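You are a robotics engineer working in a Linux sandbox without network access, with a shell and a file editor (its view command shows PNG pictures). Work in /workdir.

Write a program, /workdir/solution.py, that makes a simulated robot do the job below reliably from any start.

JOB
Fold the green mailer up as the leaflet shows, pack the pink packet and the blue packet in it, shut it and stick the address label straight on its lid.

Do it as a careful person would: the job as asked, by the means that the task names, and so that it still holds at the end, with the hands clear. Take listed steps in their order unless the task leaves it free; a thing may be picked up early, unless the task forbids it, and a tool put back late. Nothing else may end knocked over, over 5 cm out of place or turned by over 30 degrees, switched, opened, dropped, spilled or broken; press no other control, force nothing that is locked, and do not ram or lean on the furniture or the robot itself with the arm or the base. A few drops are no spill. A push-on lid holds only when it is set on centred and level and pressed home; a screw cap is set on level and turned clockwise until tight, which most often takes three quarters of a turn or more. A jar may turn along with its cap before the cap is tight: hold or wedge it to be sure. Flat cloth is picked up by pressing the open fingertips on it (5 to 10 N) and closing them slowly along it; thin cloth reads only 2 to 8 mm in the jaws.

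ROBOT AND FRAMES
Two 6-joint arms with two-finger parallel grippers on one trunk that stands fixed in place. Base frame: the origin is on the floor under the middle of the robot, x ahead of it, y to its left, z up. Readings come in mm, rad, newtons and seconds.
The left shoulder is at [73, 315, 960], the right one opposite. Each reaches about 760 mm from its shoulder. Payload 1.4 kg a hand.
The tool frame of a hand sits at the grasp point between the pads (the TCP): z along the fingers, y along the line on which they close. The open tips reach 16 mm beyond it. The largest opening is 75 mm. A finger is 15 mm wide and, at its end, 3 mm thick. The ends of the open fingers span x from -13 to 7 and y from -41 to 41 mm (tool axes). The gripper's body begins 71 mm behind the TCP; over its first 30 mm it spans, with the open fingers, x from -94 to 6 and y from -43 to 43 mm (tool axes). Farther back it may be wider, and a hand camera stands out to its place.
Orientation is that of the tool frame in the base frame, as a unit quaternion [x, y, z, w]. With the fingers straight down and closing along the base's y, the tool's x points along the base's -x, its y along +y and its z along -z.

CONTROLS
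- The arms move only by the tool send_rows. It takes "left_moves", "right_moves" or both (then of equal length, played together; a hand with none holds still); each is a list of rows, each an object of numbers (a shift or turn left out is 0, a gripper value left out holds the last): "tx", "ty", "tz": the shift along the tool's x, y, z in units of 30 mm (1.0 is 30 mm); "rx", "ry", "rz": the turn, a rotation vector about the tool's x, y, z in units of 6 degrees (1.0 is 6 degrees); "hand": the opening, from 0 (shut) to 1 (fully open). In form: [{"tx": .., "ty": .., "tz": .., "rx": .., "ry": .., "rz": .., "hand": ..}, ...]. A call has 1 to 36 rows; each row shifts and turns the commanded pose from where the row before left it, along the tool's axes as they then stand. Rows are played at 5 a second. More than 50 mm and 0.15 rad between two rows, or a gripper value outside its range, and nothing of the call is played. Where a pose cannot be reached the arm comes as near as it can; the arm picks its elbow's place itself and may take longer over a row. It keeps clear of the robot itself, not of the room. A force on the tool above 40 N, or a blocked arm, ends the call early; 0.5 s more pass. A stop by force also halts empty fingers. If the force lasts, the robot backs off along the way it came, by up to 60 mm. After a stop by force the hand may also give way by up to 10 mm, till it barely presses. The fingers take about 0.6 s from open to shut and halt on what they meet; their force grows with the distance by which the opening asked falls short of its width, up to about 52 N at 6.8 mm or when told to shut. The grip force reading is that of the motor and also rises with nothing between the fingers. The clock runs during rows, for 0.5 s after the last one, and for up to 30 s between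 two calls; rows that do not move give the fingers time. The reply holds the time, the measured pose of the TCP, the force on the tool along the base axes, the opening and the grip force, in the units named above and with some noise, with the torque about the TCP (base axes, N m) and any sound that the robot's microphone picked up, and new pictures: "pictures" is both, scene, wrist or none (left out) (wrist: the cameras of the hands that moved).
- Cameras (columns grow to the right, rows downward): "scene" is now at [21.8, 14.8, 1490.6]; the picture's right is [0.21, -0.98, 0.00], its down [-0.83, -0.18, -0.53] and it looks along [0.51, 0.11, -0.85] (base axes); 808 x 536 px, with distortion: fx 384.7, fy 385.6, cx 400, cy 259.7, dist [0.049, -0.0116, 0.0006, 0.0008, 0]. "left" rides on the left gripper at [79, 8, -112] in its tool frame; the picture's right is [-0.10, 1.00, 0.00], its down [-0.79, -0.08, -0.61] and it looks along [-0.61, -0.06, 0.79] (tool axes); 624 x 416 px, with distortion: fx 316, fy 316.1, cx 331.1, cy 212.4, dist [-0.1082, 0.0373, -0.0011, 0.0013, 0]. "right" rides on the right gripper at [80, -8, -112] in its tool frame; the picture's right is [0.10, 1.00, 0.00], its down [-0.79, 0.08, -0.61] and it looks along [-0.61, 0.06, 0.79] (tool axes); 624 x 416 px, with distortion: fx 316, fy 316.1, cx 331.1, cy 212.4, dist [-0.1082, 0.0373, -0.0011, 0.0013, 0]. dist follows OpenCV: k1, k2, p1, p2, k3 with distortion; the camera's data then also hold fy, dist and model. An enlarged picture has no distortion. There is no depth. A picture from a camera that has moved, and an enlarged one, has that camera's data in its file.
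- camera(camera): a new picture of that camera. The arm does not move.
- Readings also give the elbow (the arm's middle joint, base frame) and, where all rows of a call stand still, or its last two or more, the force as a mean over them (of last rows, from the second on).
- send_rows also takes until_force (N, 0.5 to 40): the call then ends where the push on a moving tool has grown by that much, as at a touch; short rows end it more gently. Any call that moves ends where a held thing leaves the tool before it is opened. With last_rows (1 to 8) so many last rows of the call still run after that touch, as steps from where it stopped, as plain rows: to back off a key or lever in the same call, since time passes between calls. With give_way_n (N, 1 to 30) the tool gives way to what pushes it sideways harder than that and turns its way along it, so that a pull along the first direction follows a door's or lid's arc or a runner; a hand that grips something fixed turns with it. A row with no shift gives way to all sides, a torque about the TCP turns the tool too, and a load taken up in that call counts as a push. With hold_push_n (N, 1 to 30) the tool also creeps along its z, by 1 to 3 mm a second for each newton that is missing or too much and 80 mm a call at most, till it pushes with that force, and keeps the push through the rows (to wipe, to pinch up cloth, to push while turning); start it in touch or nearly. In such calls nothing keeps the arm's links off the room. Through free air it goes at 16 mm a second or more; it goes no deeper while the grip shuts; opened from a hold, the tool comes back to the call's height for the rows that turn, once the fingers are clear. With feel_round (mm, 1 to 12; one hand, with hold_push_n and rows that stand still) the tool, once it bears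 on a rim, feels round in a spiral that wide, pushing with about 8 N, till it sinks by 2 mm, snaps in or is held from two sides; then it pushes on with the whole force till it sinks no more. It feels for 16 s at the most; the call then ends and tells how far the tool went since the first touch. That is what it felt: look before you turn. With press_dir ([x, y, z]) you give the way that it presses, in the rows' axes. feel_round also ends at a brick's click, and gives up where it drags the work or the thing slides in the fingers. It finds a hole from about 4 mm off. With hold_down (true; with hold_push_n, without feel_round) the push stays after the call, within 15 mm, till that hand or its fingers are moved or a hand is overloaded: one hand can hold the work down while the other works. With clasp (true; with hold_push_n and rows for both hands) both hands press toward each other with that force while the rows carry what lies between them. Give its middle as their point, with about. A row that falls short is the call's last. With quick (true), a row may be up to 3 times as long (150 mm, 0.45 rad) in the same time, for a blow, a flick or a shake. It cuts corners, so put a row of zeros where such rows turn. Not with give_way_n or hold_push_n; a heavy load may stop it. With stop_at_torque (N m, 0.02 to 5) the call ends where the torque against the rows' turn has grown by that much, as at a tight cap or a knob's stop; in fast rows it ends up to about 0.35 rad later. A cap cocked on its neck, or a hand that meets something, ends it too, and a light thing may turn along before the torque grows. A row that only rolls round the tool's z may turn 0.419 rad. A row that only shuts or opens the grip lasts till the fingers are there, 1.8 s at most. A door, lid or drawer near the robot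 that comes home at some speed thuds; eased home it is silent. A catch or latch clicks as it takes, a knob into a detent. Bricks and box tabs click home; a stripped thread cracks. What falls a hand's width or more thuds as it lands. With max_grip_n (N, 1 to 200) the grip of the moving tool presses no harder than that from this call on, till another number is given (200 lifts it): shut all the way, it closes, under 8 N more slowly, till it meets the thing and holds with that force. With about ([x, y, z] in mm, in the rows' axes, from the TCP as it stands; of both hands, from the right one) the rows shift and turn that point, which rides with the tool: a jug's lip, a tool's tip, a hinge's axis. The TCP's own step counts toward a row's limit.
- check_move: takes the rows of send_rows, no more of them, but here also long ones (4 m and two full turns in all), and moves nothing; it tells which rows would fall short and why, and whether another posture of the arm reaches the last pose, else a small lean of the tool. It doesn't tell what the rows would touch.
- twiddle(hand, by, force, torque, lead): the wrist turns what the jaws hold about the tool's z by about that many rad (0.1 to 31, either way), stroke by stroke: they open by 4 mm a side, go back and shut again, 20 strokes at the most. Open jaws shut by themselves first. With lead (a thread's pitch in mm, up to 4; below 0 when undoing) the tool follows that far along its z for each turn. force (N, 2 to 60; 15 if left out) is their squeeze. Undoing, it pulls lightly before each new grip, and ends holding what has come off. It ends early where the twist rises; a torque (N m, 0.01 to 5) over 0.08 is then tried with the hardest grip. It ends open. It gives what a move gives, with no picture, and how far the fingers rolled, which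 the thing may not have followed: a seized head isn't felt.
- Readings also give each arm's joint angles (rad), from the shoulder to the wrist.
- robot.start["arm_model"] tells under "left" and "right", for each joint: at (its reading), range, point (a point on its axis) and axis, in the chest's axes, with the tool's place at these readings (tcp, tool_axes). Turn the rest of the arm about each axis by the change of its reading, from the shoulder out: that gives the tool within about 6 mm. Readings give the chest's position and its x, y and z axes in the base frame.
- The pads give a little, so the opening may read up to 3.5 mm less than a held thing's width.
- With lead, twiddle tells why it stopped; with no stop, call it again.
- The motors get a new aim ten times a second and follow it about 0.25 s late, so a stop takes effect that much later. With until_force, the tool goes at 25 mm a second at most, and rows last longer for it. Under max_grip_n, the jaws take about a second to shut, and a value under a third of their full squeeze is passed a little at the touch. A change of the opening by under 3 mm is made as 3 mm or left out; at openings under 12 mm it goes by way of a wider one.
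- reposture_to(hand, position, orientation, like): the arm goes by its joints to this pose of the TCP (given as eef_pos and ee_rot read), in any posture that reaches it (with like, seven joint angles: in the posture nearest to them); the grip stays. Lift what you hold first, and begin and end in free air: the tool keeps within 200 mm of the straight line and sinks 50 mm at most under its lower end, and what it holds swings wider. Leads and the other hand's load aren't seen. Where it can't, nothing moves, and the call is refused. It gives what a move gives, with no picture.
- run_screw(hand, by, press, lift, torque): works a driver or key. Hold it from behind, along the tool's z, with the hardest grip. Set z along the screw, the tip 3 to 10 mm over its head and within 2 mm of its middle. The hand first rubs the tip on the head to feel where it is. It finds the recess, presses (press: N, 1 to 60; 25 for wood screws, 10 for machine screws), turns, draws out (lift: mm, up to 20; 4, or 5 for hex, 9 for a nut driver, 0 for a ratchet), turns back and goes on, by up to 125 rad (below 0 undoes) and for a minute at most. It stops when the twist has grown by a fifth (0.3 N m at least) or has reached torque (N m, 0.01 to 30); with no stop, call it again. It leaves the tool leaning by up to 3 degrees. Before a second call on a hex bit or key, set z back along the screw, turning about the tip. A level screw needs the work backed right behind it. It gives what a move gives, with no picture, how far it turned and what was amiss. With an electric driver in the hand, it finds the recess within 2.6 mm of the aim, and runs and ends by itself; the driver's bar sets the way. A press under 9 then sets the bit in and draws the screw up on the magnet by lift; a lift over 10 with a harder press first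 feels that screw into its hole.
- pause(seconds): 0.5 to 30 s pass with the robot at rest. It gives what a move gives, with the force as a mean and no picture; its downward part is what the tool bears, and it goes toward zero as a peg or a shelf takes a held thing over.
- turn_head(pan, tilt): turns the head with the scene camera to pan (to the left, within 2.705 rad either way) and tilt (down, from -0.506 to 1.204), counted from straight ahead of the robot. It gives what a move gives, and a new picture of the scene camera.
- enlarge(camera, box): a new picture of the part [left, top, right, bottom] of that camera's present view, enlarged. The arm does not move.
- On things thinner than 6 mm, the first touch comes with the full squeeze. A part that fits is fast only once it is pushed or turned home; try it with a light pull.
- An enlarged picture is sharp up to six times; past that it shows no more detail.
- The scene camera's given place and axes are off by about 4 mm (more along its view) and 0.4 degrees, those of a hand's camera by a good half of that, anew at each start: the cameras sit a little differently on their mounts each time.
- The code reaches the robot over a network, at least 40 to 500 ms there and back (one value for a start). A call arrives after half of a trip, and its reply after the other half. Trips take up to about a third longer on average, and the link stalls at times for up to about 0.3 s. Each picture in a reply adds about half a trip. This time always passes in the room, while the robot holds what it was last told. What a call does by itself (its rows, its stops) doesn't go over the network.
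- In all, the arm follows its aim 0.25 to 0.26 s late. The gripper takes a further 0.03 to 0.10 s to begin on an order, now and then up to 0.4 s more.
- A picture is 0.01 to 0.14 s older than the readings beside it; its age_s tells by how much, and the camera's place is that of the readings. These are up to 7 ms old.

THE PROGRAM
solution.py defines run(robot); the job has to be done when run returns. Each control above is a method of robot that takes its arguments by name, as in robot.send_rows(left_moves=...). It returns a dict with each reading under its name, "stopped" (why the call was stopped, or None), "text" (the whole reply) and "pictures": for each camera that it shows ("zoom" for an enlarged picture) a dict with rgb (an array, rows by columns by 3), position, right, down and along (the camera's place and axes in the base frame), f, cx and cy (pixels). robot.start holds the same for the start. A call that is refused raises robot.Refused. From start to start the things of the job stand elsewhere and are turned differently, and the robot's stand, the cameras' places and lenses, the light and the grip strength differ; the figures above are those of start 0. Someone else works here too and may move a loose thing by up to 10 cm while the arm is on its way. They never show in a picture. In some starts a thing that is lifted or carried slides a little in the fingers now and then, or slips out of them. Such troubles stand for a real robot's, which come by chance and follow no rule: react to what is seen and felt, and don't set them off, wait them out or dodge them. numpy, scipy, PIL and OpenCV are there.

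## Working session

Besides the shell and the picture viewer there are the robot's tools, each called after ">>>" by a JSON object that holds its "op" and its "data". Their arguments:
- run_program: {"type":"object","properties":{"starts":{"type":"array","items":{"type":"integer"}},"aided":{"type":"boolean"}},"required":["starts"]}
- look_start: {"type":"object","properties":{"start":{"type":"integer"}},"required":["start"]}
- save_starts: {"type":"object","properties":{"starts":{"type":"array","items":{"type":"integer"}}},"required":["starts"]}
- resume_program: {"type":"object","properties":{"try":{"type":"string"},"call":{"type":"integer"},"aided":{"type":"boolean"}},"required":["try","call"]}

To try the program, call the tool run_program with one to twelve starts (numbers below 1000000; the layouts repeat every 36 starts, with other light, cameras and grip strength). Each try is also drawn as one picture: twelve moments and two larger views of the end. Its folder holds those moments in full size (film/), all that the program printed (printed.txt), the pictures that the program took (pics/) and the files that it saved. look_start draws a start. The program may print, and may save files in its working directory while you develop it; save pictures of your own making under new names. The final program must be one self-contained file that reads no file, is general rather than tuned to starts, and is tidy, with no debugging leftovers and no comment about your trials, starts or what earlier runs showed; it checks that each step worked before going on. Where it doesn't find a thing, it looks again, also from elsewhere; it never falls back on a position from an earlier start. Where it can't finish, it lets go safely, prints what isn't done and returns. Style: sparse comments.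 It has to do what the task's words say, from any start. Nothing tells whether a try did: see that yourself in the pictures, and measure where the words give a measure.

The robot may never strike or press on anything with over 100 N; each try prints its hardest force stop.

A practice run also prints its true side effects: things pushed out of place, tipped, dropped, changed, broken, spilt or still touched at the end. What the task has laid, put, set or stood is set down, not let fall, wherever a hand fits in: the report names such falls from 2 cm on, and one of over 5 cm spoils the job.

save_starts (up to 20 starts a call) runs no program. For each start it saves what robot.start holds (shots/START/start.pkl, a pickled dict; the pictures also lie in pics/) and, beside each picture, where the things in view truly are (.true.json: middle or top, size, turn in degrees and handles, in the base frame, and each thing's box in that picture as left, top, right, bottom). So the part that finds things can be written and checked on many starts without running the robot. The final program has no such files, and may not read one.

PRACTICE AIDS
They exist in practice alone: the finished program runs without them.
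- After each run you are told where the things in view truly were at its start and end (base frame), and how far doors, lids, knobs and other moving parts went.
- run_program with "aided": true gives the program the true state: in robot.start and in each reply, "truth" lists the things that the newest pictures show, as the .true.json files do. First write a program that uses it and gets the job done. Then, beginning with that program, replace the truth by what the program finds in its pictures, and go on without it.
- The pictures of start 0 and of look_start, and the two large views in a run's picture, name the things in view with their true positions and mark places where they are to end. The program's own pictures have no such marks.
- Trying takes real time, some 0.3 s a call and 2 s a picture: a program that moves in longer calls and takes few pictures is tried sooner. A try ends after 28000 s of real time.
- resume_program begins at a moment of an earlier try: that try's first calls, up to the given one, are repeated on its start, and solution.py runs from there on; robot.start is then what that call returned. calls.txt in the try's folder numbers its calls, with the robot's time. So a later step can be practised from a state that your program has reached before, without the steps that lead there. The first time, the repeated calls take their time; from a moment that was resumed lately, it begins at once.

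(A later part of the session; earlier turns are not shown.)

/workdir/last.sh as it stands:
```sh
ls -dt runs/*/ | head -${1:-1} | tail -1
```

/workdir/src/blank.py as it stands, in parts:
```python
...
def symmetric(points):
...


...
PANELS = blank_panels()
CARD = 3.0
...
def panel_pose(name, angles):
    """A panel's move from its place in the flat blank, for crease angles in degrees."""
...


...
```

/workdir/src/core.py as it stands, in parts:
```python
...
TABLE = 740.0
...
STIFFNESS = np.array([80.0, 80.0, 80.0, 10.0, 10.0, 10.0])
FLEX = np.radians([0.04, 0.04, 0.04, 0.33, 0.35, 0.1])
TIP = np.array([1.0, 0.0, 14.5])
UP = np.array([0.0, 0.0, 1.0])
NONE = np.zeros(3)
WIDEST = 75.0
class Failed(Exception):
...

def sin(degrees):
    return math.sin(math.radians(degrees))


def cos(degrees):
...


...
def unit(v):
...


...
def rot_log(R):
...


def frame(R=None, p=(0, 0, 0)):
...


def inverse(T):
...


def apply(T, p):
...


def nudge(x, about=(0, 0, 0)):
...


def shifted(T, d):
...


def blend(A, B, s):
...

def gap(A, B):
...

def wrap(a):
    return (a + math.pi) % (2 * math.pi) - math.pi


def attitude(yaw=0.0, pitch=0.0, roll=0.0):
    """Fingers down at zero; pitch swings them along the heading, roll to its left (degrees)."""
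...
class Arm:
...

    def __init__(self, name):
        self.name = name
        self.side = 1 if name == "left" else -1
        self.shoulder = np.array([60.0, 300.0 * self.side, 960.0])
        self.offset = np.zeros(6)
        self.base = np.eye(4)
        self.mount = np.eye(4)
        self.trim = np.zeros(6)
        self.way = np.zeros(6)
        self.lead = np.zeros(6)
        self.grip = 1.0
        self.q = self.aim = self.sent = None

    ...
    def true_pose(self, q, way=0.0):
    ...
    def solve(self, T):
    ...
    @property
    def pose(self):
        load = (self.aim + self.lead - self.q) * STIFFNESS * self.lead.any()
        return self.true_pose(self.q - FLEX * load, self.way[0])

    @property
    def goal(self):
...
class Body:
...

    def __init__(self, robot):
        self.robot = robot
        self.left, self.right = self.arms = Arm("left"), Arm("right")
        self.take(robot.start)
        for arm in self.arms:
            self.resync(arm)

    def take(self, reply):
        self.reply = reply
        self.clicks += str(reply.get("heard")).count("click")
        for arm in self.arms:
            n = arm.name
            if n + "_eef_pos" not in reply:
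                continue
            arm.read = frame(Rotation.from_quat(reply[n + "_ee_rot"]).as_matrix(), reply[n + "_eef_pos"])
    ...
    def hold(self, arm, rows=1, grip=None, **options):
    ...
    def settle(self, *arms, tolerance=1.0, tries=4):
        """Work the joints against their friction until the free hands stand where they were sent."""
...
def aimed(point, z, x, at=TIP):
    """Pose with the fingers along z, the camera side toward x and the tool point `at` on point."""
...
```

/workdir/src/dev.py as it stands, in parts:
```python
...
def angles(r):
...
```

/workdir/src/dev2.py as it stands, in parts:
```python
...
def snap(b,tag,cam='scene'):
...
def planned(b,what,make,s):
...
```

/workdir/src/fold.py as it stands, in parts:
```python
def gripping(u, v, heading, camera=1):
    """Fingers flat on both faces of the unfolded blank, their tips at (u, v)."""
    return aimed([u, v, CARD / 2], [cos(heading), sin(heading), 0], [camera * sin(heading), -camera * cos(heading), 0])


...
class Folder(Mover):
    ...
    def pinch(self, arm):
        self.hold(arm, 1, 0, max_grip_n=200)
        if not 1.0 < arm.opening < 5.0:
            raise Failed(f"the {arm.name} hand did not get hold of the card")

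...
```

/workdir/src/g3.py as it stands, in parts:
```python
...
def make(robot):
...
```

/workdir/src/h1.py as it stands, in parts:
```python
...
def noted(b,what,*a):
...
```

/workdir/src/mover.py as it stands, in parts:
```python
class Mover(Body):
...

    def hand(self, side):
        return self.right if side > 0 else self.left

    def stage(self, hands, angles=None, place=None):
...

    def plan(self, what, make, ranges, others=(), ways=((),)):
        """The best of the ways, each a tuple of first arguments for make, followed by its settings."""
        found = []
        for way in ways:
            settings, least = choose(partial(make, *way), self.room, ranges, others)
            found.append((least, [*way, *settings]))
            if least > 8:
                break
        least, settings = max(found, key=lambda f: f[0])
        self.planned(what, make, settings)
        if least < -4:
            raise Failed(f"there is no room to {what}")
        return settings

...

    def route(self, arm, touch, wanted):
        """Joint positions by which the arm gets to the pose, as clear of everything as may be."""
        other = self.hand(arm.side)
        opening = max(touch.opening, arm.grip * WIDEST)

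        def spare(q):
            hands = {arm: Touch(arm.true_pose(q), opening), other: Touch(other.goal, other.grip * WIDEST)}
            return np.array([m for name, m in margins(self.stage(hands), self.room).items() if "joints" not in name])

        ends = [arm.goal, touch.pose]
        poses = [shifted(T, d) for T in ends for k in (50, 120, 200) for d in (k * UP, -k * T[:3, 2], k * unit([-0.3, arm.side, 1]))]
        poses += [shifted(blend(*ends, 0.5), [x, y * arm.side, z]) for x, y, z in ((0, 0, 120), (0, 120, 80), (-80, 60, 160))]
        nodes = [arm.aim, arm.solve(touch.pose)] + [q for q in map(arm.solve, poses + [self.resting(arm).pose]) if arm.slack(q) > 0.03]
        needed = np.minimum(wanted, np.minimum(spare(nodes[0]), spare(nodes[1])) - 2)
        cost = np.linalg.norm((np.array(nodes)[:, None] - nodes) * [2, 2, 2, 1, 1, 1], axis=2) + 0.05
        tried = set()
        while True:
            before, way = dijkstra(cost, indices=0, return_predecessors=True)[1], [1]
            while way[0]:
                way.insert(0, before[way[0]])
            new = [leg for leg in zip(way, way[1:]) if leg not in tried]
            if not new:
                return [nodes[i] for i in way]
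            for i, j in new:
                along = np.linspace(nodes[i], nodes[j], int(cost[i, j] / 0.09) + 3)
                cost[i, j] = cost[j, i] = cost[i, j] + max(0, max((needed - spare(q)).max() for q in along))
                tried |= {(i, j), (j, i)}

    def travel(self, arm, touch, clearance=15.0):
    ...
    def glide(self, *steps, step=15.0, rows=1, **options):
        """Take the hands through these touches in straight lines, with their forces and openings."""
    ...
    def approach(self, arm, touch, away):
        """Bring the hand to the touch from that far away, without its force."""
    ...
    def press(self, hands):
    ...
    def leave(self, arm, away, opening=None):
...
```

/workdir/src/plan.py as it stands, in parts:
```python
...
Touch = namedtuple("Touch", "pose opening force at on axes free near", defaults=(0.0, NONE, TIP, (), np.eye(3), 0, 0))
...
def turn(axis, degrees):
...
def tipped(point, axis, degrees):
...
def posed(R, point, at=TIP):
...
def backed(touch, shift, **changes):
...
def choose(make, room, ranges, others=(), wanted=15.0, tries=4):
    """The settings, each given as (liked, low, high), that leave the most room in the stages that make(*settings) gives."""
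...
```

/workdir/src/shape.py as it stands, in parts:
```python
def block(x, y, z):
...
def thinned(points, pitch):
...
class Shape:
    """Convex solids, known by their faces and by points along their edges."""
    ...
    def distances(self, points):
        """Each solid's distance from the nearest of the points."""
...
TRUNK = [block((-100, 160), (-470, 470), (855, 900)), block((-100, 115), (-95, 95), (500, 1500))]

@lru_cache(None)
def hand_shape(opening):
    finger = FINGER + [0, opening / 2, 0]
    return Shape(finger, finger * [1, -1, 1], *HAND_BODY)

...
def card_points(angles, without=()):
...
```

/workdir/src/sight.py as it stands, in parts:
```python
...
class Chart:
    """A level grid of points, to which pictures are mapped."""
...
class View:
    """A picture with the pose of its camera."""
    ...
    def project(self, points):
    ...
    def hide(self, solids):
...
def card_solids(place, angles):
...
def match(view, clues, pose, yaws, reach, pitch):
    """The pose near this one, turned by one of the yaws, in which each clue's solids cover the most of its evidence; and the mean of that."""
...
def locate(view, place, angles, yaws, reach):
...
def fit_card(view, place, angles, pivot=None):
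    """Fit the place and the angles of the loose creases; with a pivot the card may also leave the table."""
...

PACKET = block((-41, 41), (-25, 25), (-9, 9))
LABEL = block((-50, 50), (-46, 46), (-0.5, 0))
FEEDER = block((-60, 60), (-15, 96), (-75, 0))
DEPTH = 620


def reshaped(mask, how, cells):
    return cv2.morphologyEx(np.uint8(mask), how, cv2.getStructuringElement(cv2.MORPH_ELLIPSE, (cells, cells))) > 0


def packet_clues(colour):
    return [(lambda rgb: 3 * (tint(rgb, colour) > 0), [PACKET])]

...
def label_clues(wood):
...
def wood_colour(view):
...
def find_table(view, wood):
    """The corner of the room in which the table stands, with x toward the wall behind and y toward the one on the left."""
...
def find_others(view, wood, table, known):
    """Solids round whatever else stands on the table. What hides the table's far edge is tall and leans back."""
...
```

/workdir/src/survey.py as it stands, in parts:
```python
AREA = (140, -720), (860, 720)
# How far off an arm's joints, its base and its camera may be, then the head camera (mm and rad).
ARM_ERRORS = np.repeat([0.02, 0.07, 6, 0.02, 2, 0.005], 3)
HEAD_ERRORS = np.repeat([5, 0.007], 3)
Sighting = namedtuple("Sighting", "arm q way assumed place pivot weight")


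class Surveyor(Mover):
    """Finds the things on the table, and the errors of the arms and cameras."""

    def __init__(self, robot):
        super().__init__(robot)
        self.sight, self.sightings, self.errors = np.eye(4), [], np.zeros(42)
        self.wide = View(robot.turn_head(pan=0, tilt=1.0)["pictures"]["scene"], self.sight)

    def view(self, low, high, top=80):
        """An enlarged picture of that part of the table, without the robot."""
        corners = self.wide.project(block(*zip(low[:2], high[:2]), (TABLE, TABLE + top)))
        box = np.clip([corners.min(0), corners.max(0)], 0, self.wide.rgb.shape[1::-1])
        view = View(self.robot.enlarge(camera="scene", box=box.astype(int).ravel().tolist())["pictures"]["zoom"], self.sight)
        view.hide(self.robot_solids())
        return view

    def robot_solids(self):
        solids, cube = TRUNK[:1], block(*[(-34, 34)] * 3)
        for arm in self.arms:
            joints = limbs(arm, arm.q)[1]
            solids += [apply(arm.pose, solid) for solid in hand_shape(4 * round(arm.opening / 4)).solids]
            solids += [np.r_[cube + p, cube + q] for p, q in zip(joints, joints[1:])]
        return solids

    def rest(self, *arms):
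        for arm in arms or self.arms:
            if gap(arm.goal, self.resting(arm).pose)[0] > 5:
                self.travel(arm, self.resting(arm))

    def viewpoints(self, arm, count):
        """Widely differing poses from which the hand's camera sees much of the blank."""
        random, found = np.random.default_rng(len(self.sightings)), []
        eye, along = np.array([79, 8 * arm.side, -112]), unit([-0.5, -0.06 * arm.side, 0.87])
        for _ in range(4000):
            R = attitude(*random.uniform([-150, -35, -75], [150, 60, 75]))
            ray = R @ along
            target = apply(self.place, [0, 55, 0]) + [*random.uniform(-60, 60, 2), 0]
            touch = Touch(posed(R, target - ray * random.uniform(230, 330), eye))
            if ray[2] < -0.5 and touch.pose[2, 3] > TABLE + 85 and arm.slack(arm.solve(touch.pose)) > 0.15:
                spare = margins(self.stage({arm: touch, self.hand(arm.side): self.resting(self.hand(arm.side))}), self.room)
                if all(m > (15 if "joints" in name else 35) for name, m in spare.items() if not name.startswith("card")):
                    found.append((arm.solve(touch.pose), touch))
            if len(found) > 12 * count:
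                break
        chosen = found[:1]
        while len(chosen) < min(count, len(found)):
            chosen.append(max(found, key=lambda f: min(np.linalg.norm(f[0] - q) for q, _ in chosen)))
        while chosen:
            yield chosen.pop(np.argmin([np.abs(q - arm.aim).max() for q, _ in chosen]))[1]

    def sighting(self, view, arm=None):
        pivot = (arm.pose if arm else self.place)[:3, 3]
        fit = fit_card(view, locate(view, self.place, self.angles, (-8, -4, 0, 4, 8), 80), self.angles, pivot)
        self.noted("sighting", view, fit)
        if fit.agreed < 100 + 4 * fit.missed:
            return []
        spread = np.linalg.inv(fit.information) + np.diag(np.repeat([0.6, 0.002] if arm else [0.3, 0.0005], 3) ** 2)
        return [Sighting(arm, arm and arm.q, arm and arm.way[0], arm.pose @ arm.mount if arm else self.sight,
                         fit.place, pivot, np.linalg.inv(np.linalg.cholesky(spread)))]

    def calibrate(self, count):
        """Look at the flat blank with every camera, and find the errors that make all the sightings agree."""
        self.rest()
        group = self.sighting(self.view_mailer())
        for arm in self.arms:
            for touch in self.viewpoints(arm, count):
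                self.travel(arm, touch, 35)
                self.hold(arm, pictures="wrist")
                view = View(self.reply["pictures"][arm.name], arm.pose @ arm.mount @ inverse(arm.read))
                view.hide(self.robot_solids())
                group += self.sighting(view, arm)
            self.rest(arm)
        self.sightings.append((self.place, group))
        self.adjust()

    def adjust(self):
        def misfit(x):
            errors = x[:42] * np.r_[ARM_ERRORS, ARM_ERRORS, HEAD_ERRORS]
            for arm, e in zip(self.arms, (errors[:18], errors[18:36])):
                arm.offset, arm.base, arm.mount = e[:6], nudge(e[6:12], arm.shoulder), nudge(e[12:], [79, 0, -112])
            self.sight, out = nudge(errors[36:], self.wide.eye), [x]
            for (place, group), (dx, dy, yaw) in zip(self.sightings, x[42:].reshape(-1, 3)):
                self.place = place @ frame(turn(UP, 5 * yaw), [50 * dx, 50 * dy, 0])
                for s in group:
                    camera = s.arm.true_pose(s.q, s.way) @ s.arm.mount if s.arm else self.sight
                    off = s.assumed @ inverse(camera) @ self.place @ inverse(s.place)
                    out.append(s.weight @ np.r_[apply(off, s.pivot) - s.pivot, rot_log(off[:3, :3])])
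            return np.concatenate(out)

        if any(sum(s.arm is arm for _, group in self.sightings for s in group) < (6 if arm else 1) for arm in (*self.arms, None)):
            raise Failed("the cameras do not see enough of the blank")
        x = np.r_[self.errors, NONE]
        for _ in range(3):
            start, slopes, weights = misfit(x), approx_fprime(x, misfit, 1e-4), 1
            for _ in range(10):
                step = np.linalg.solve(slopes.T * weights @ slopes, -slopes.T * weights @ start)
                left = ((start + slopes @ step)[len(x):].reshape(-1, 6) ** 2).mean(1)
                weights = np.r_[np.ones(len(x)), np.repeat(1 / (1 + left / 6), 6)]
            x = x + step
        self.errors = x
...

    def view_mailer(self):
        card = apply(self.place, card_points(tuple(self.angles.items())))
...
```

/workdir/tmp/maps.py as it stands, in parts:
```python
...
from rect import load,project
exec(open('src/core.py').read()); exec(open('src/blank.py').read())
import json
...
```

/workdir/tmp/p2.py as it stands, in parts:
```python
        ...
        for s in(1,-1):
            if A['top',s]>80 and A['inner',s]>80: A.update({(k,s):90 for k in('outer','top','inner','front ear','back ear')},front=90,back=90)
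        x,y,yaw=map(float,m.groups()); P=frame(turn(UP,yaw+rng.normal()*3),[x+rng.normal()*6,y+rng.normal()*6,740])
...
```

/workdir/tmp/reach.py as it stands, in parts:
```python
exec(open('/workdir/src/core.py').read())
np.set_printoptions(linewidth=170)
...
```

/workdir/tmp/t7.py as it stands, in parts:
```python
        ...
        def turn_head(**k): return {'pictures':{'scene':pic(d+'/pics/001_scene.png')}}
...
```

```bash
cd /workdir && grep -v '^\*' $(sh last.sh)/log.txt | cut -c1-200
```

```text
(120, 0) 0 3 off [-23.  -7.] 10 | z 4.1 lag 3 slip 40 F 2.1/3.8 | z 3.9 lag 2 slip 11 F 1.7/3.8
(120, 0) 0 3 off [6. 8.] 3 | z 4.5 lag 6 slip 10 F 2.2/2.6 | z 4.1 lag 3 slip 8 F 1.6/2.9
(120, 0) 0 6 off [-11.  -7.] 5 | z 4.5 lag 2 slip 20 F 3.7/7.3 | z 3.8 lag 0 slip 10 F 3.3/6.9
(120, 0) 0 6 off [12.  7.] 7 | z 5.3 lag 6 slip 22 F 3.2/6.5 | z 3.9 lag 4 slip 9 F 2.8/6.3
(120, 0) 0 12 off [-6. -5.] 3 | z 5.0 lag 3 slip 13 F 6.4/13.2 | z 2.9 lag 2 slip 9 F 6.0/12.1
(120, 0) 0 12 off [6. 2.] 6 | z 5.7 lag 6 slip 14 F 6.1/11.9 | z 2.6 lag 13 slip 12 F 5.1/12.2
(55, 150) 0 3 off [-22. -20.] 9 | z 4.8 lag 1 slip 40 F 1.6/3.7 | z 5.3 lag 2 slip 9 F 2.4/4.3
(55, 150) 0 3 off [14. 15.] 7 | z 5.5 lag 6 slip 25 F 2.4/3.5 | z 6.2 lag 8 slip 1 F 3.2/1.5
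(55, 150) 0 6 off [ -8. -10.] 5 | z 4.9 lag 5 slip 21 F 2.9/5.9 | z 5.2 lag 4 slip 5 F 3.6/7.3
(55, 150) 0 6 off [13. 17.] 9 | z 5.3 lag 5 slip 28 F 3.6/5.6 | z 5.0 lag 4 slip 4 F 3.9/5.1
(55, 150) 0 12 off [-2. -7.] 4 | z 2.5 lag 6 slip 17 F 5.5/11.5 | z 4.2 lag 8 slip 8 F 6.2/12.8
(55, 150) 0 12 off [11. 17.] 10 | z 5.5 lag 2 slip 31 F 6.4/11.5 | z 4.1 lag 6 slip 7 F 5.6/12.7
(150, 0) 0 3 off [-16.  -5.] 5 | z 4.8 lag 4 slip 32 F 1.5/3.5 | z 3.9 lag 3 slip 6 F 2.2/4.3
(150, 0) 0 3 off [12. 13.] 6 | z 4.6 lag 4 slip 26 F 2.0/2.4 | z 4.3 lag 1 slip 15 F 1.6/2.9
(150, 0) 0 6 off [-7. -5.] 2 | z 5.1 lag 4 slip 17 F 3.0/6.7 | z 3.5 lag 2 slip 7 F 3.2/7.0
(150, 0) 0 6 off [12.  7.] 6 | z 5.1 lag 4 slip 24 F 3.3/5.6 | z 3.6 lag 4 slip 13 F 2.5/6.0
(150, 0) 0 12 off [-5. -3.] 1 | z 4.5 lag 4 slip 10 F 6.1/12.6 | z 2.9 lag 2 slip 6 F 6.2/12.6
(150, 0) 0 12 off [3. 2.] 4 | z 5.7 lag 1 slip 14 F 6.1/11.4 | z 2.8 lag 9 slip 13 F 5.0/12.3
(120, 0) 50 3 off [-20. -11.] 8 | z 4.6 lag 3 slip 38 F 1.4/3.2 | z 3.5 lag 1 slip 15 F 1.9/3.8
(120, 0) 50 3 off [11.  8.] 6 | z 4.8 lag 4 slip 21 F 2.1/1.5 | z 4.4 lag 4 slip 8 F 1.6/3.6
(120, 0) 50 6 off [-11.  -9.] 5 | z 5.3 lag 5 slip 21 F 3.7/7.7 | z 3.8 lag 1 slip 11 F 3.3/6.6
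(120, 0) 50 6 off [14.  7.] 8 | z 5.1 lag 7 slip 23 F 3.5/5.8 | z 3.9 lag 3 slip 10 F 3.0/5.3
(120, 0) 50 12 off [-10. -10.] 5 | z 4.1 lag 10 slip 16 F 6.9/13.6 | z 2.8 lag 2 slip 10 F 6.4/12.5
(120, 0) 50 12 off [10.  4.] 7 | z 5.5 lag 7 slip 17 F 6.8/11.2 | z 3.0 lag 12 slip 13 F 5.2/13.6
```

```bash
cd /workdir
cp -r src tmp/src_before_integration
python3 - <<'E'
import re
s=open('src/mover.py').read()
i=s.index('    def __init__'); j=s.index('    def hand(')
s=s[:i]+'''    def __init__(self, robot):
        super().__init__(robot)
        self.place, self.angles, self.table, self.room = np.eye(4), dict.fromkeys(PANELS, 0.0), None, None
        self.loose, self.others = {}, []

    def furnish(self, *without):
        loose = [apply(T, SOLIDS[name]) for name, T in self.loose.items() if name not in without]
        self.room = Shape(*TRUNK, *(apply(self.table, wall) for wall in WALLS), *loose, *self.others, pitch=2000)

    def on_table(self, points):
        """How far the points lie behind the table's front edge."""
        return apply(inverse(self.table), points)[..., 0] + DEPTH

'''+s[j:]
i=s.index('    def plan('); j=s.index('    def route(')
s=s[:i]+'''    def best(self, make, ranges, others=(), ways=((),)):
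        """The room that the best of the ways leaves, and that way (a tuple of first arguments for make) with its settings."""
        found = []
        for way in ways:
            settings, least = choose(partial(make, *way), self.room, ranges, others)
            found.append((least, [*way, *settings]))
            if least > 6:
                break
        return max(found, key=lambda f: f[0])

    def approved(self, what, make, least, settings):
        self.planned(what, make, settings)
        if least < -4:
            raise Failed(f"there is no room to {what}")
        return settings

    def plan(self, what, make, *choices, **more):
        return self.approved(what, make, *self.best(make, *choices, **more))

    def resting(self, arm):
        wall = 300 - apply(inverse(self.table), [290, 300, TABLE])[1]
        return Touch(posed(attitude(-15 * arm.side, 20), [290, min(420 * arm.side, wall - 105), 1040]))

    def rest(self, *arms):
        for arm in arms or self.arms:
            if gap(arm.goal, self.resting(arm).pose)[0] > 15:
                self.travel(arm, self.resting(arm))

'''+s[j:]
s=s.replace('''            if not new:
''','''            if not new:
                self.noted("route", arm, sum(cost[leg] for leg in zip(way, way[1:])), way)
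''')
open('src/mover.py','w').write(s)

s=open('src/sight.py').read()
i=s.index('PACKET = block'); j=s.index('def reshaped')
s=s[:i]+s[j:]
open('src/sight.py','w').write(s)
s=open('src/shape.py').read()
s=s.replace('''

@lru_cache(None)
def hand_shape''','''DEPTH = 620
WALLS = [block((8, 400), (-2000, 400), (-700, 1500)), block((-1500, 400), (8, 400), (-700, 1500))]
PACKET = block((-41, 41), (-25, 25), (-9, 9))
LABEL = block((-50, 50), (-46, 46), (-0.5, 0))
SOLIDS = {"pink": PACKET, "blue": PACKET, "label": LABEL, "feeder": block((-60, 60), (-15, 96), (-110, 0))}


@lru_cache(None)
def hand_shape''')
open('src/shape.py','w').write(s)
s=open('src/core.py').read()
s=s.replace('''def wrap(a):
    return (a + math.pi) % (2 * math.pi) - math.pi
''','''def heading(T):
    return math.degrees(math.atan2(T[1, 0], T[0, 0]))
''')
open('src/core.py','w').write(s)

s=open('src/survey.py').read()
solids=s[s.index('    def robot_solids'):s.index('    def rest(')]
vp=s[s.index('    def viewpoints'):s.index('    def calibrate')]
adj=s[s.index('    def adjust'):s.index('    def view_mailer')]
new='''AREA = (140, -720), (860, 720)
PACKETS = ("pink", "blue")
# How far off an arm's joints, its base and its camera may be, then the head camera (mm and rad).
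ARM_ERRORS = np.repeat([0.02, 0.07, 8, 0.02, 2, 0.005], 3)
HEAD_ERRORS = np.repeat([5, 0.007], 3)
Sighting = namedtuple("Sighting", "arm q way assumed place pivot weight")


def merit(fit):
    return fit.agreed - 2 * fit.missed


class Surveyor(Mover):
    """Finds the things on the table, and the errors of the arms and cameras."""

    def __init__(self, robot):
        super().__init__(robot)
        self.sight, self.sightings, self.contacts, self.errors = np.eye(4), [], [], np.zeros(45)
        self.random = np.random.default_rng(0)
        self.wide = View(robot.turn_head(pan=0, tilt=1.0)["pictures"]["scene"], self.sight)
        self.wood = wood_colour(self.wide)
        self.table = find_table(self.wide, self.wood)
        self.furnish()

    def view(self, low, high, top=80):
        """An enlarged picture of that part of the table, without the robot."""
        corners = self.wide.project(block(*zip(low[:2], high[:2]), (TABLE, TABLE + top)))
        size = np.array(self.wide.rgb.shape[1::-1])
        box = np.r_[np.clip(corners.min(0), 0, size - 60), np.clip(corners.max(0), 60, size)]
        view = View(self.robot.enlarge(camera="scene", box=box.astype(int).tolist())["pictures"]["zoom"], self.sight)
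        view.hide(self.robot_solids())
        return view

    def view_round(self, points, margin=50):
        return self.view(points.min(0) - margin, points.max(0) + margin, points[:, 2].max() - TABLE)

    def hand_view(self, arm):
        self.hold(arm, pictures="wrist")
        view = View(self.reply["pictures"][arm.name], arm.pose @ arm.mount @ inverse(arm.read))
        view.hide(self.robot_solids())
        return view

'''+solids+'''    def search(self, guess, seek):
        """Where a thing may be, with the picture that shows it: as guessed, then as seen from the head and from the hands."""
        if guess is not None:
            yield guess, []
        self.rest()
        view = self.view(*AREA)
        yield seek(view), []
        for arm in self.arms:
            for y in (250, 90):
                self.travel(arm, Touch(posed(attitude(-15 * arm.side, -8), [310, y * arm.side, 960]), WIDEST))
                view = self.hand_view(arm)
                yield seek(view), [view]
            self.rest(arm)

    def find(self, name):
        """The pose of a packet, or of the label on its feeder."""
        clues, height = (packet_clues(name), 9) if name in PACKETS else (label_clues(self.wood), 75)
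        middle = frame(None, [450, 0, TABLE + height])
        for guess, views in self.search(self.loose.get(name), lambda view: match(view, clues, middle, range(0, 360, 12), 600, 4)[0]):
            for view in [self.view_round(guess[None, :3, 3], 100), *views]:
                pose, score = match(view, clues, guess, range(0, 360, 6), 40, 2)
                self.noted("find", name, view, pose, score)
                if score > 0.6:
                    self.loose[name] = match(view, clues[:1], pose, np.arange(-8, 8, 0.5), 6, 0.75)[0]
                    if name == "label":
                        self.loose["feeder"] = self.loose[name]
                    self.furnish()
                    return self.loose[name]
        raise Failed(f"the {name}{' packet' * (name in PACKETS)} is not to be seen")

    def card(self, place=None):
        return apply(self.place if place is None else place, card_points(tuple(self.angles.items())))

    def look(self, *creases):
        """Find the mailer's place and angles; the named creases may stand anyhow."""
        middle = frame(None, [430, -40, TABLE])
        known = self.place if self.place[2, 3] else None
        for guess, _ in self.search(known, lambda view: locate(view, middle, self.angles, self.headings(), 320)):
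            view = self.view_round(self.card(guess))
            view.hide([apply(T, SOLIDS[name]) for name, T in self.loose.items()])
            starts = guess, locate(view, guess, self.angles, range(-24, 25, 4), 60)
            fit = max((fit_card(view, place, self.angles) for place in starts), key=merit)
            for crease in creases:
                fit = max(fit, *(fit_card(view, fit.place, {**fit.angles, crease: angle}) for angle in (1, 12, 30, 55, 80, 105)), key=merit)
            self.noted("look", view, fit)
            if merit(fit) > 40:
                self.place, self.angles = fit.place, fit.angles
                return
        raise Failed("the mailer is not to be seen")

    def headings(self):
        """A shut box looks the same from both ends."""
        return heading(self.place) + np.arange(-60, 61, 6) if self.angles["lid"] > 45 else range(0, 360, 6)

    def take_stock(self):
        self.rest()
        view = self.view(*AREA)
        self.table = find_table(view, self.wood)
        self.furnish()
        self.rest()
        self.look()
        for name in (*PACKETS, "label"):
            self.find(name)
        known = card_solids(self.place, self.angles) + [apply(T, SOLIDS[name]) for name, T in self.loose.items()]
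        self.others = list(find_others(view, self.wood, self.table, known))
        self.furnish()

'''+vp.replace("random, found = np.random.default_rng(len(self.sightings)), []","random, found = self.random, []").replace('100 + 4 * fit.missed','70 + 3 * fit.missed').replace("        fit = fit_card(view, locate","        view.hide([apply(T, SOLIDS[name]) for name, T in self.loose.items()])\n        fit = fit_card(view, locate")+'''    def calibrate(self):
        """Look at the flat blank with every camera, and find the errors that make all the sightings agree."""
        self.take_stock()
        sightings, before = self.sighting(self.view_round(self.card())), self.place
        for arm in self.arms:
            seen = []
            for count in (9, 4, 4):
                for touch in self.viewpoints(arm, count) if len(seen) < 8 else ():
                    self.travel(arm, touch, 35)
                    seen += self.sighting(self.hand_view(arm), arm)
            self.rest(arm)
            if len(seen) < 6 or not sightings:
                raise Failed("the cameras do not see enough of the blank")
            sightings += seen
        self.look()
        if gap(before, self.place)[0] > 4:
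            raise Failed("the blank was moved")
        self.sightings = sightings
        self.adjust()
        self.take_stock()

    def adjust(self):
        def misfit(x):
            errors, (dx, dy, yaw) = x[:42] * np.r_[ARM_ERRORS, ARM_ERRORS, HEAD_ERRORS], x[42:]
            for arm, e in zip(self.arms, (errors[:18], errors[18:36])):
                arm.offset, arm.base, arm.mount = e[:6], nudge(e[6:12], arm.shoulder), nudge(e[12:], [79, 0, -112])
            self.sight, out = nudge(errors[36:], self.wide.eye), [x]
            first = self.sightings[0].place
            place = frame(turn(UP, heading(first) + 5 * yaw), [*first[:2, 3] + [50 * dx, 50 * dy], TABLE])
            for s in self.sightings:
                camera = s.arm.true_pose(s.q, s.way) @ s.arm.mount if s.arm else self.sight
                off = s.assumed @ inverse(camera) @ place @ inverse(s.place)
                out.append(s.weight @ np.r_[apply(off, s.pivot) - s.pivot, rot_log(off[:3, :3])])
            out += [np.full(6, 0.6 * (apply(arm.true_pose(q), TIP)[2] - TABLE - CARD)) for arm, q in self.contacts]
            return np.concatenate(out)

        for _ in range(3):
            start, slopes, weights = misfit(self.errors), approx_fprime(self.errors, misfit, 1e-4), 1
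            for _ in range(10):
                step = np.linalg.solve(slopes.T * weights @ slopes, -slopes.T * weights @ start)
                left = ((start + slopes @ step)[len(step):].reshape(-1, 6) ** 2).mean(1)
                weights = np.r_[np.ones(len(step)), np.repeat(1 / (1 + left / 6), 6)]
            self.errors = self.errors + step
        self.noted("adjusted", misfit(self.errors))
        if np.median(np.abs(misfit(self.errors))) > 2:
            self.sightings = []
            raise Failed("the cameras do not agree")
'''
open('src/survey.py','w').write(new)
E
cat > src/pack.py <<'E'
SLOTS = {"pink": 33, "blue": -33}


def packet_grip(pose, pitch, opening=0.0):
    return Touch(pose @ posed(attitude(0, pitch), [6 * sin(pitch), 0, 5 * abs(sin(pitch)) - 4]), opening, on=("base", ("inner", -1), ("outer", -1)))


class Packer(Surveyor):
    """Carries the packets."""

    def __init__(self, robot):
        super().__init__(robot)
        self.packed = set()

    def carry(self, colour, course, ranges):
        """Take the packet low over the table and through the poses that course(*settings) gives, and set it down at the last."""
        start = self.find(colour)

        def touches(side, taken, laid, pitch, *settings):
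            first = start @ frame(turn(UP, taken))
            poses = [first, shifted(first, (80 if self.in_box(start) else 26) * UP)] + [T @ frame(turn(UP, laid)) for T in course(*settings)]
            grips = [packet_grip(T, pitch, 52) for T in poses]
            ends = [grips[0]._replace(opening=68), grips[-1]._replace(opening=57)]
            return [backed(ends[0], -45 * ends[0].pose[:3, 2]), ends[0], *grips[1:], ends[1], backed(ends[1], -75 * ends[1].pose[:3, 2])]

        def stages(side, *settings):
            return [self.stage({self.hand(side): touch}) for touch in touches(side, *settings)]

        def twist(way):
            side, taken, laid = way
            middle = [liked for liked, _, _ in ranges]
            return sum(abs(self.hand(side).solve(t.pose)[5]) for t in touches(*way, 0, *middle)[1::3]) + 3 * (side * start[1, 3] > 0)

        self.furnish(colour)
        ways = sorted(((side, taken, laid) for side in (-1, 1) for taken in (0, 180) for laid in (0, 180)), key=twist)[:3]
        settings = self.plan(f"carry the {colour} packet", stages, [(15, -35, 50)] + ranges, ways=ways)
        arm, (above, around, *held, opened, clear) = self.hand(settings[0]), touches(*settings)
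        self.furnish()
        self.rest(self.hand(arm.side))
        self.travel(arm, above)
        self.settle(arm, tries=2)
        view = self.hand_view(arm)
        seen, score = match(view, packet_clues(colour), start, range(-30, 31, 3), 40, 2)
        self.noted("hover", colour, view, seen, score)
        if score < 0.25 or gap(seen, start)[0] > 14:
            raise Failed(f"the {colour} packet was moved")
        self.glide({arm: around}, step=8)
        self.hold(arm, 1, 0, max_grip_n=6)
        for touch in held:
            if not 12 < arm.opening < 56:
                raise Failed(f"the {colour} packet is not in the fingers")
            self.glide({arm: touch._replace(opening=0)}, step=7 if touch is held[-1] else 15)
            if touch is held[-2]:
                self.settle(arm, tries=2)
        kept = arm.opening > 12
        self.snap("set", arm.name)
        self.hold(arm, 2, opened.opening / WIDEST)
        self.glide({arm: clear}, step=10, max_grip_n=200)
        self.loose[colour] = course(*settings[4:])[-1]
        self.furnish()
        self.rest()
        self.find(colour)
        if not kept:
            raise Failed(f"the {colour} packet slipped from the fingers")

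    def in_box(self, pose):
        return self.angles["inner", 1] > 80 and (np.abs(apply(inverse(self.place) @ pose, PACKET)[:, :2]) < [88, 66]).all()

    def pack(self, colour):
        def course(lean, v, u):
            slot = self.place @ tipped([0, 0, 0], [0, 0, 1], 0) @ frame(turn([0, -side, 0], lean) @ turn(UP, 90), [side * u, v, CARD + 8 + 25 * sin(lean)])
            over = shifted(slot, 76 * slot[:3, 2])
            beside = self.place @ frame(turn(UP, 90), [math.copysign(205, apply(inverse(self.place), start[:3, 3])[0]), 0, 35])
            return [over, slot] if self.in_box(start) else [beside, shifted(blend(beside, over, 0.35), 40 * UP), over, slot]

        self.rest()
        self.look()
        start, side = self.find(colour), np.sign(SLOTS[colour])
        self.carry(colour, course, [(8, 0, 16), (6, 1, 10), (33, 31, 36)])
        self.look()
        if not self.in_box(self.loose[colour]):
            raise Failed(f"the {colour} packet is not in the mailer")
        self.packed.add(colour)
        del self.loose[colour]
        self.furnish()
E
sed -i 's/ @ tipped(\[0, 0, 0\], \[0, 0, 1\], 0)//' src/pack.py
cat > src/arrange.py <<'E'
HOLDS = np.array([(u, v, CARD + 1) for u, v in symmetric([(112, -88), (155, 0), (112, 88), (102, 188)]) + [(0, -95), (0, 262)]])
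MIDDLE = np.array([0.0, 55.0, 0.0])
SPOT = [(0, -1, 70), (0, -150, 150), (0, -45, 45)]


def gripping(u, v, direction, camera=1):
    """Fingers flat on both faces of the unfolded blank, their tips at (u, v)."""
    return aimed([u, v, CARD / 2], [cos(direction), sin(direction), 0], [camera * sin(direction), -camera * cos(direction), 0])


def lying(x, y, yaw):
    return posed(turn(UP, yaw), [x, y, TABLE], MIDDLE)


def bearings(place):
    return np.r_[apply(place, MIDDLE)[:2], heading(place)]


def between(one, two, share):
    change = bearings(two) - bearings(one)
    return lying(*bearings(one) + share * np.r_[change[:2], (change[2] + 180) % 360 - 180])


def fingertip(arm, point, yaw=0.0, pitch=0.0, roll=0.0):
    """Shut fingers on a point, with the wrist right above it as far as the arm reaches."""
    out = point - arm.shoulder
    R = attitude(math.degrees(math.atan2(out[1], out[0])), pitch + np.interp(math.hypot(*out[:2]), [430, 650], [10, 50]), roll)
    return Touch(posed(R @ turn(UP, yaw), point), near=25)


class Arranger(Packer):
    """Brings the mailer to where there is room to work on it."""

    def spot(self, beyond, y, yaw):
        """A place that far beyond the nearest one at which the mailer faces the robot and lies well on the table."""
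        place = frame(turn(UP, yaw - 90), [365, y, TABLE])
        front = block((-50, 50), [-118], [0]) if self.angles["front"] < 45 else block((-88, 88), [-59], [0])
        return shifted(place, [beyond + max(0, 18 - self.on_table(apply(place, front)).min()), 0, 0])

    def course(self, goal, leeway):
        """Places by which the flat blank gets past the fixed things to about the goal."""
        self.furnish(*PACKETS)
        room, points, found = self.room, thinned(self.card(np.eye(4)), 12), []
        self.furnish()
        start, end = bearings(self.place), bearings(goal)
        for swing in np.array([0, -360]) + (end[2] - start[2]) % 360:
            legs = math.ceil(max(abs(swing) / 38, np.linalg.norm(end[:2] - start[:2]) / 130, 1))
            line = np.linspace(start, [*end[:2], start[2] + swing], legs + 1)

            def misfit(x):
                stops = line + np.r_[NONE, x].reshape(-1, 3)
                along = [lying(*p + share * (q - p)) for p, q in zip(stops, stops[1:]) for share in (0.3, 0.65, 1)]
                lack = [np.r_[24 - room.distances(apply(place, points)), 95 - self.on_table(apply(place, MIDDLE))] for place in along]
                lack.append(18 - self.on_table(apply(along[-1], [(-50, -118, 0), (50, -118, 0)])))
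                return np.r_[np.maximum(np.concatenate(lack), 0), x * np.r_[[0.04, 0.04, 1] * (legs - 1), np.array([1.5, 0.7, 3]) / leeway]]

            if abs(swing) < 250:
                fit = least_squares(misfit, np.zeros(3 * legs), x_scale=30, max_nfev=25, ftol=0.01)
                found.append((fit.cost + 20 * legs, [lying(*stop) for stop in line[1:] + fit.x.reshape(-1, 3)]))
        self.noted("course", found)
        return min(found, key=lambda f: f[0])[1]

    def clear_way(self, places):
        """Set aside the packets that lie where the blank will pass or where the hands will work."""
        swept = [self.card(between(p, q, share)) for p, q in zip([self.place, *places], places) for share in (0, 0.25, 0.5, 0.75, 1)]
        work = apply(places[-1], Chart((-225, -60), (226, 240), 15, 0).points.reshape(-1, 3))
        taken, corner = thinned(np.concatenate([*swept, work]), 10), inverse(self.table)
        for colour in sorted(PACKETS, key=lambda name: -self.loose[name][1, 3]):
            self.furnish(colour)
            room = self.room
            self.furnish()

            def free(pose):
                return (np.abs(apply(inverse(pose), taken)[:, :2]) - [41, 25]).max(1).min()

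            def fitness(pose):
                edge = apply(pose, Shape(PACKET).points)
                near = min(room.distances(edge).min() - 10, self.on_table(edge).min(), pose[0, 3] - 255, 28)
                return min(free(pose), 60) + 3 * near - 0.05 * gap(pose, self.loose[colour])[0]

            if free(self.loose[colour]) < 12:
                grid = Chart((-570, -200), (-280, -60), 18, 9).points.reshape(-1, 3)
                aside = max((self.table @ frame(None, point) for point in grid), key=fitness)
                if free(aside) > free(self.loose[colour]) + 15:
                    self.carry(colour, lambda yaw: [aside @ frame(turn(UP, yaw), height * UP) for height in (26, -2)], [(0, -20, 20)])

    def drag(self, goal):
        """Slide the flat blank under two fingertips; the one that goes the farther presses the harder."""
        places = [between(self.place, goal, share) for share in np.linspace(0, 1, 11)]
        tracks = np.array([apply(place, HOLDS) for place in places]).transpose(1, 0, 2)
        speeds = np.gradient(tracks, axis=1) + 1e-3

        def hands(k, one, two, *leans):
            out = {}
            for arm, i, lean in zip(self.arms, (one, two), (leans[:3], leans[3:])):
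                push = np.clip(16 * np.linalg.norm(speeds[i]) / np.linalg.norm(speeds[[one, two]], axis=(1, 2)).max(), 6, 13)
                out[arm] = fingertip(arm, tracks[i, k], *lean)._replace(force=push * (0.5 * unit(speeds[i, k]) - UP))
            return out

        def awkwardness(pair):
            reach = [np.linalg.norm((tracks[i] - arm.shoulder)[:, :2], axis=1) for i, arm in zip(pair, self.arms)]
            return np.abs(np.subtract(reach, 350)).max(1).sum() + 2 * max(0, 290 - tracks[pair, :, 0].min())

        usable = [i for i, track in enumerate(tracks) if self.on_table(track).min() > 15 and (HOLDS[i, 1] >= 0 or self.angles["front"] < 4)]
        pairs = sorted(((i, j) for i in usable for j in usable if np.linalg.norm(HOLDS[i] - HOLDS[j]) > 230), key=awkwardness)
        settings = self.plan("slide the blank", lambda *s: [self.stage(hands(k, *s), place=places[k]) for k in (0, 5, 10)],
                             [(0, -90, 90), (0, -20, 25), (0, -20, 20)] * 2, ways=pairs[:3])
        steps = [hands(k, *settings) for k in range(len(places))]

        def still(touches, height, pressing=0):
            return {arm: backed(t, height * UP, force=t.force * UP * pressing) for arm, t in touches.items()}

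        for arm, touch in still(steps[0], 30).items():
            self.travel(arm, touch)
        self.glide(still(steps[0], 0), still(steps[0], 0, 0.5), still(steps[0], 0, 1), *steps,
                   still(steps[-1], 0, 1), still(steps[-1], 0, 0.5), still(steps[-1], 0), still(steps[-1], 50))
        self.place = between(self.place, goal, 0.85)
        self.rest()
        self.look()

    def arrange(self, goal, leeway=10):
        for _ in range(12):
            places = self.course(goal, leeway)
            self.clear_way(places)
            distance, angle = gap(self.place, places[-1])
            if distance < 12 and angle < 0.09:
                return
            try:
                self.drag(places[0])
            except NoRoom:
                self.drag(between(self.place, places[0], 0.45))
        raise Failed("the blank does not slide into place")

    def feel_table(self):
        """Touch the blank with each hand, which tells how far the fingertips stand from their camera."""
        for arm in self.arms:
            touch = fingertip(arm, apply(self.place, [-60 * arm.side, 0, CARD]))._replace(force=-6 * UP)
            self.press({arm: touch})
            self.contacts.append((arm, arm.loaded))
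            self.leave(arm, 40 * UP)
            self.rest(arm)
        self.adjust()

    def front_grip(self, place, angles, u, slant, side=1):
        pose = place @ panel_pose("front", {**self.angles, **angles}) @ gripping(side * u, -82, 90 + side * slant, side)
        return Touch(pose, at=apply(inverse(pose) @ place, [side * u, -59, 0]), on=("front", ("front ear", side)))

    def grasp(self, arm, touch, away, opening=40):
        self.approach(arm, backed(touch, NONE, opening=opening), away)
        self.hold(arm, 1, 0, max_grip_n=200)
        if not 1.0 < arm.opening < 5.0:
            raise Failed(f"the {arm.name} hand did not get hold of the card")

    def bring(self, goal):
        """Move the mailer: flat under the fingertips, later by its front wall."""
        if self.angles["front"] < 60:
            return self.arrange(goal, 1)

        def held(side, *grip):
            places = [between(self.place, goal, share) for share in (0, 0.5, 1)]
            return [self.stage({self.hand(side): self.front_grip(place, {}, *grip, side)}, place=place) for place in places]

        side, *grip = self.plan("move the box", held, [(0, -40, 40), (0, -25, 40)], ways=[(1,), (-1,)])
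        arm, (first, *later) = self.hand(side), held(side, *grip)
        self.rest(self.hand(-side))
        self.grasp(arm, first.hands[arm], 60 * UP, 30)
        self.glide(*[stage.hands for stage in later])
        self.settle(arm)
        self.place = goal
        self.leave(arm, 65 * UP, 24)
        self.rest()
        self.look()

    def prepare(self, what, make, ranges, others=(), ways=((),)):
        """Plan a step, after moving the mailer if there is more room for the step elsewhere."""
        def elsewhere(*settings):
            self.place = self.spot(*settings[-3:])
            stages, self.place = make(*settings[:-3]), here
            return stages

        here, (least, settings) = self.place, self.best(make, ranges, others, ways)
        if least < 1:
            better, moved = self.best(elsewhere, ranges + SPOT, [(*settings[-len(ranges):], 0, here[1, 3], heading(here) + 90)], ways)
            self.noted("elsewhere", what, least, better, moved[-3:])
            if better > max(least + 3, -4):
                self.bring(self.spot(*moved[-3:]))
                least, settings = self.best(make, ranges, [moved[-3 - len(ranges):-3]], ways)
        return self.approved(what, make, least, settings)
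E
python3 - <<'E'
s=open('/workdir/src/core.py').read()
s=s.replace('''    def pose(self):
        load = (self.aim + self.lead - self.q) * STIFFNESS * self.lead.any()
        return self.true_pose(self.q - FLEX * load, self.way[0])
''','''    def loaded(self):
        return self.q - FLEX * (self.aim + self.lead - self.q) * STIFFNESS * self.lead.any()

    @property
    def pose(self):
        return self.true_pose(self.loaded, self.way[0])
''').replace('''def sin(degrees)''','''class NoRoom(Failed):
    pass


def sin(degrees)''')
open('/workdir/src/core.py','w').write(s)
s=open('/workdir/src/mover.py').read()
s=s.replace('raise Failed(f"there is no room','raise NoRoom(f"there is no room')
open('/workdir/src/mover.py','w').write(s)
E
```

```text
(no output)
```

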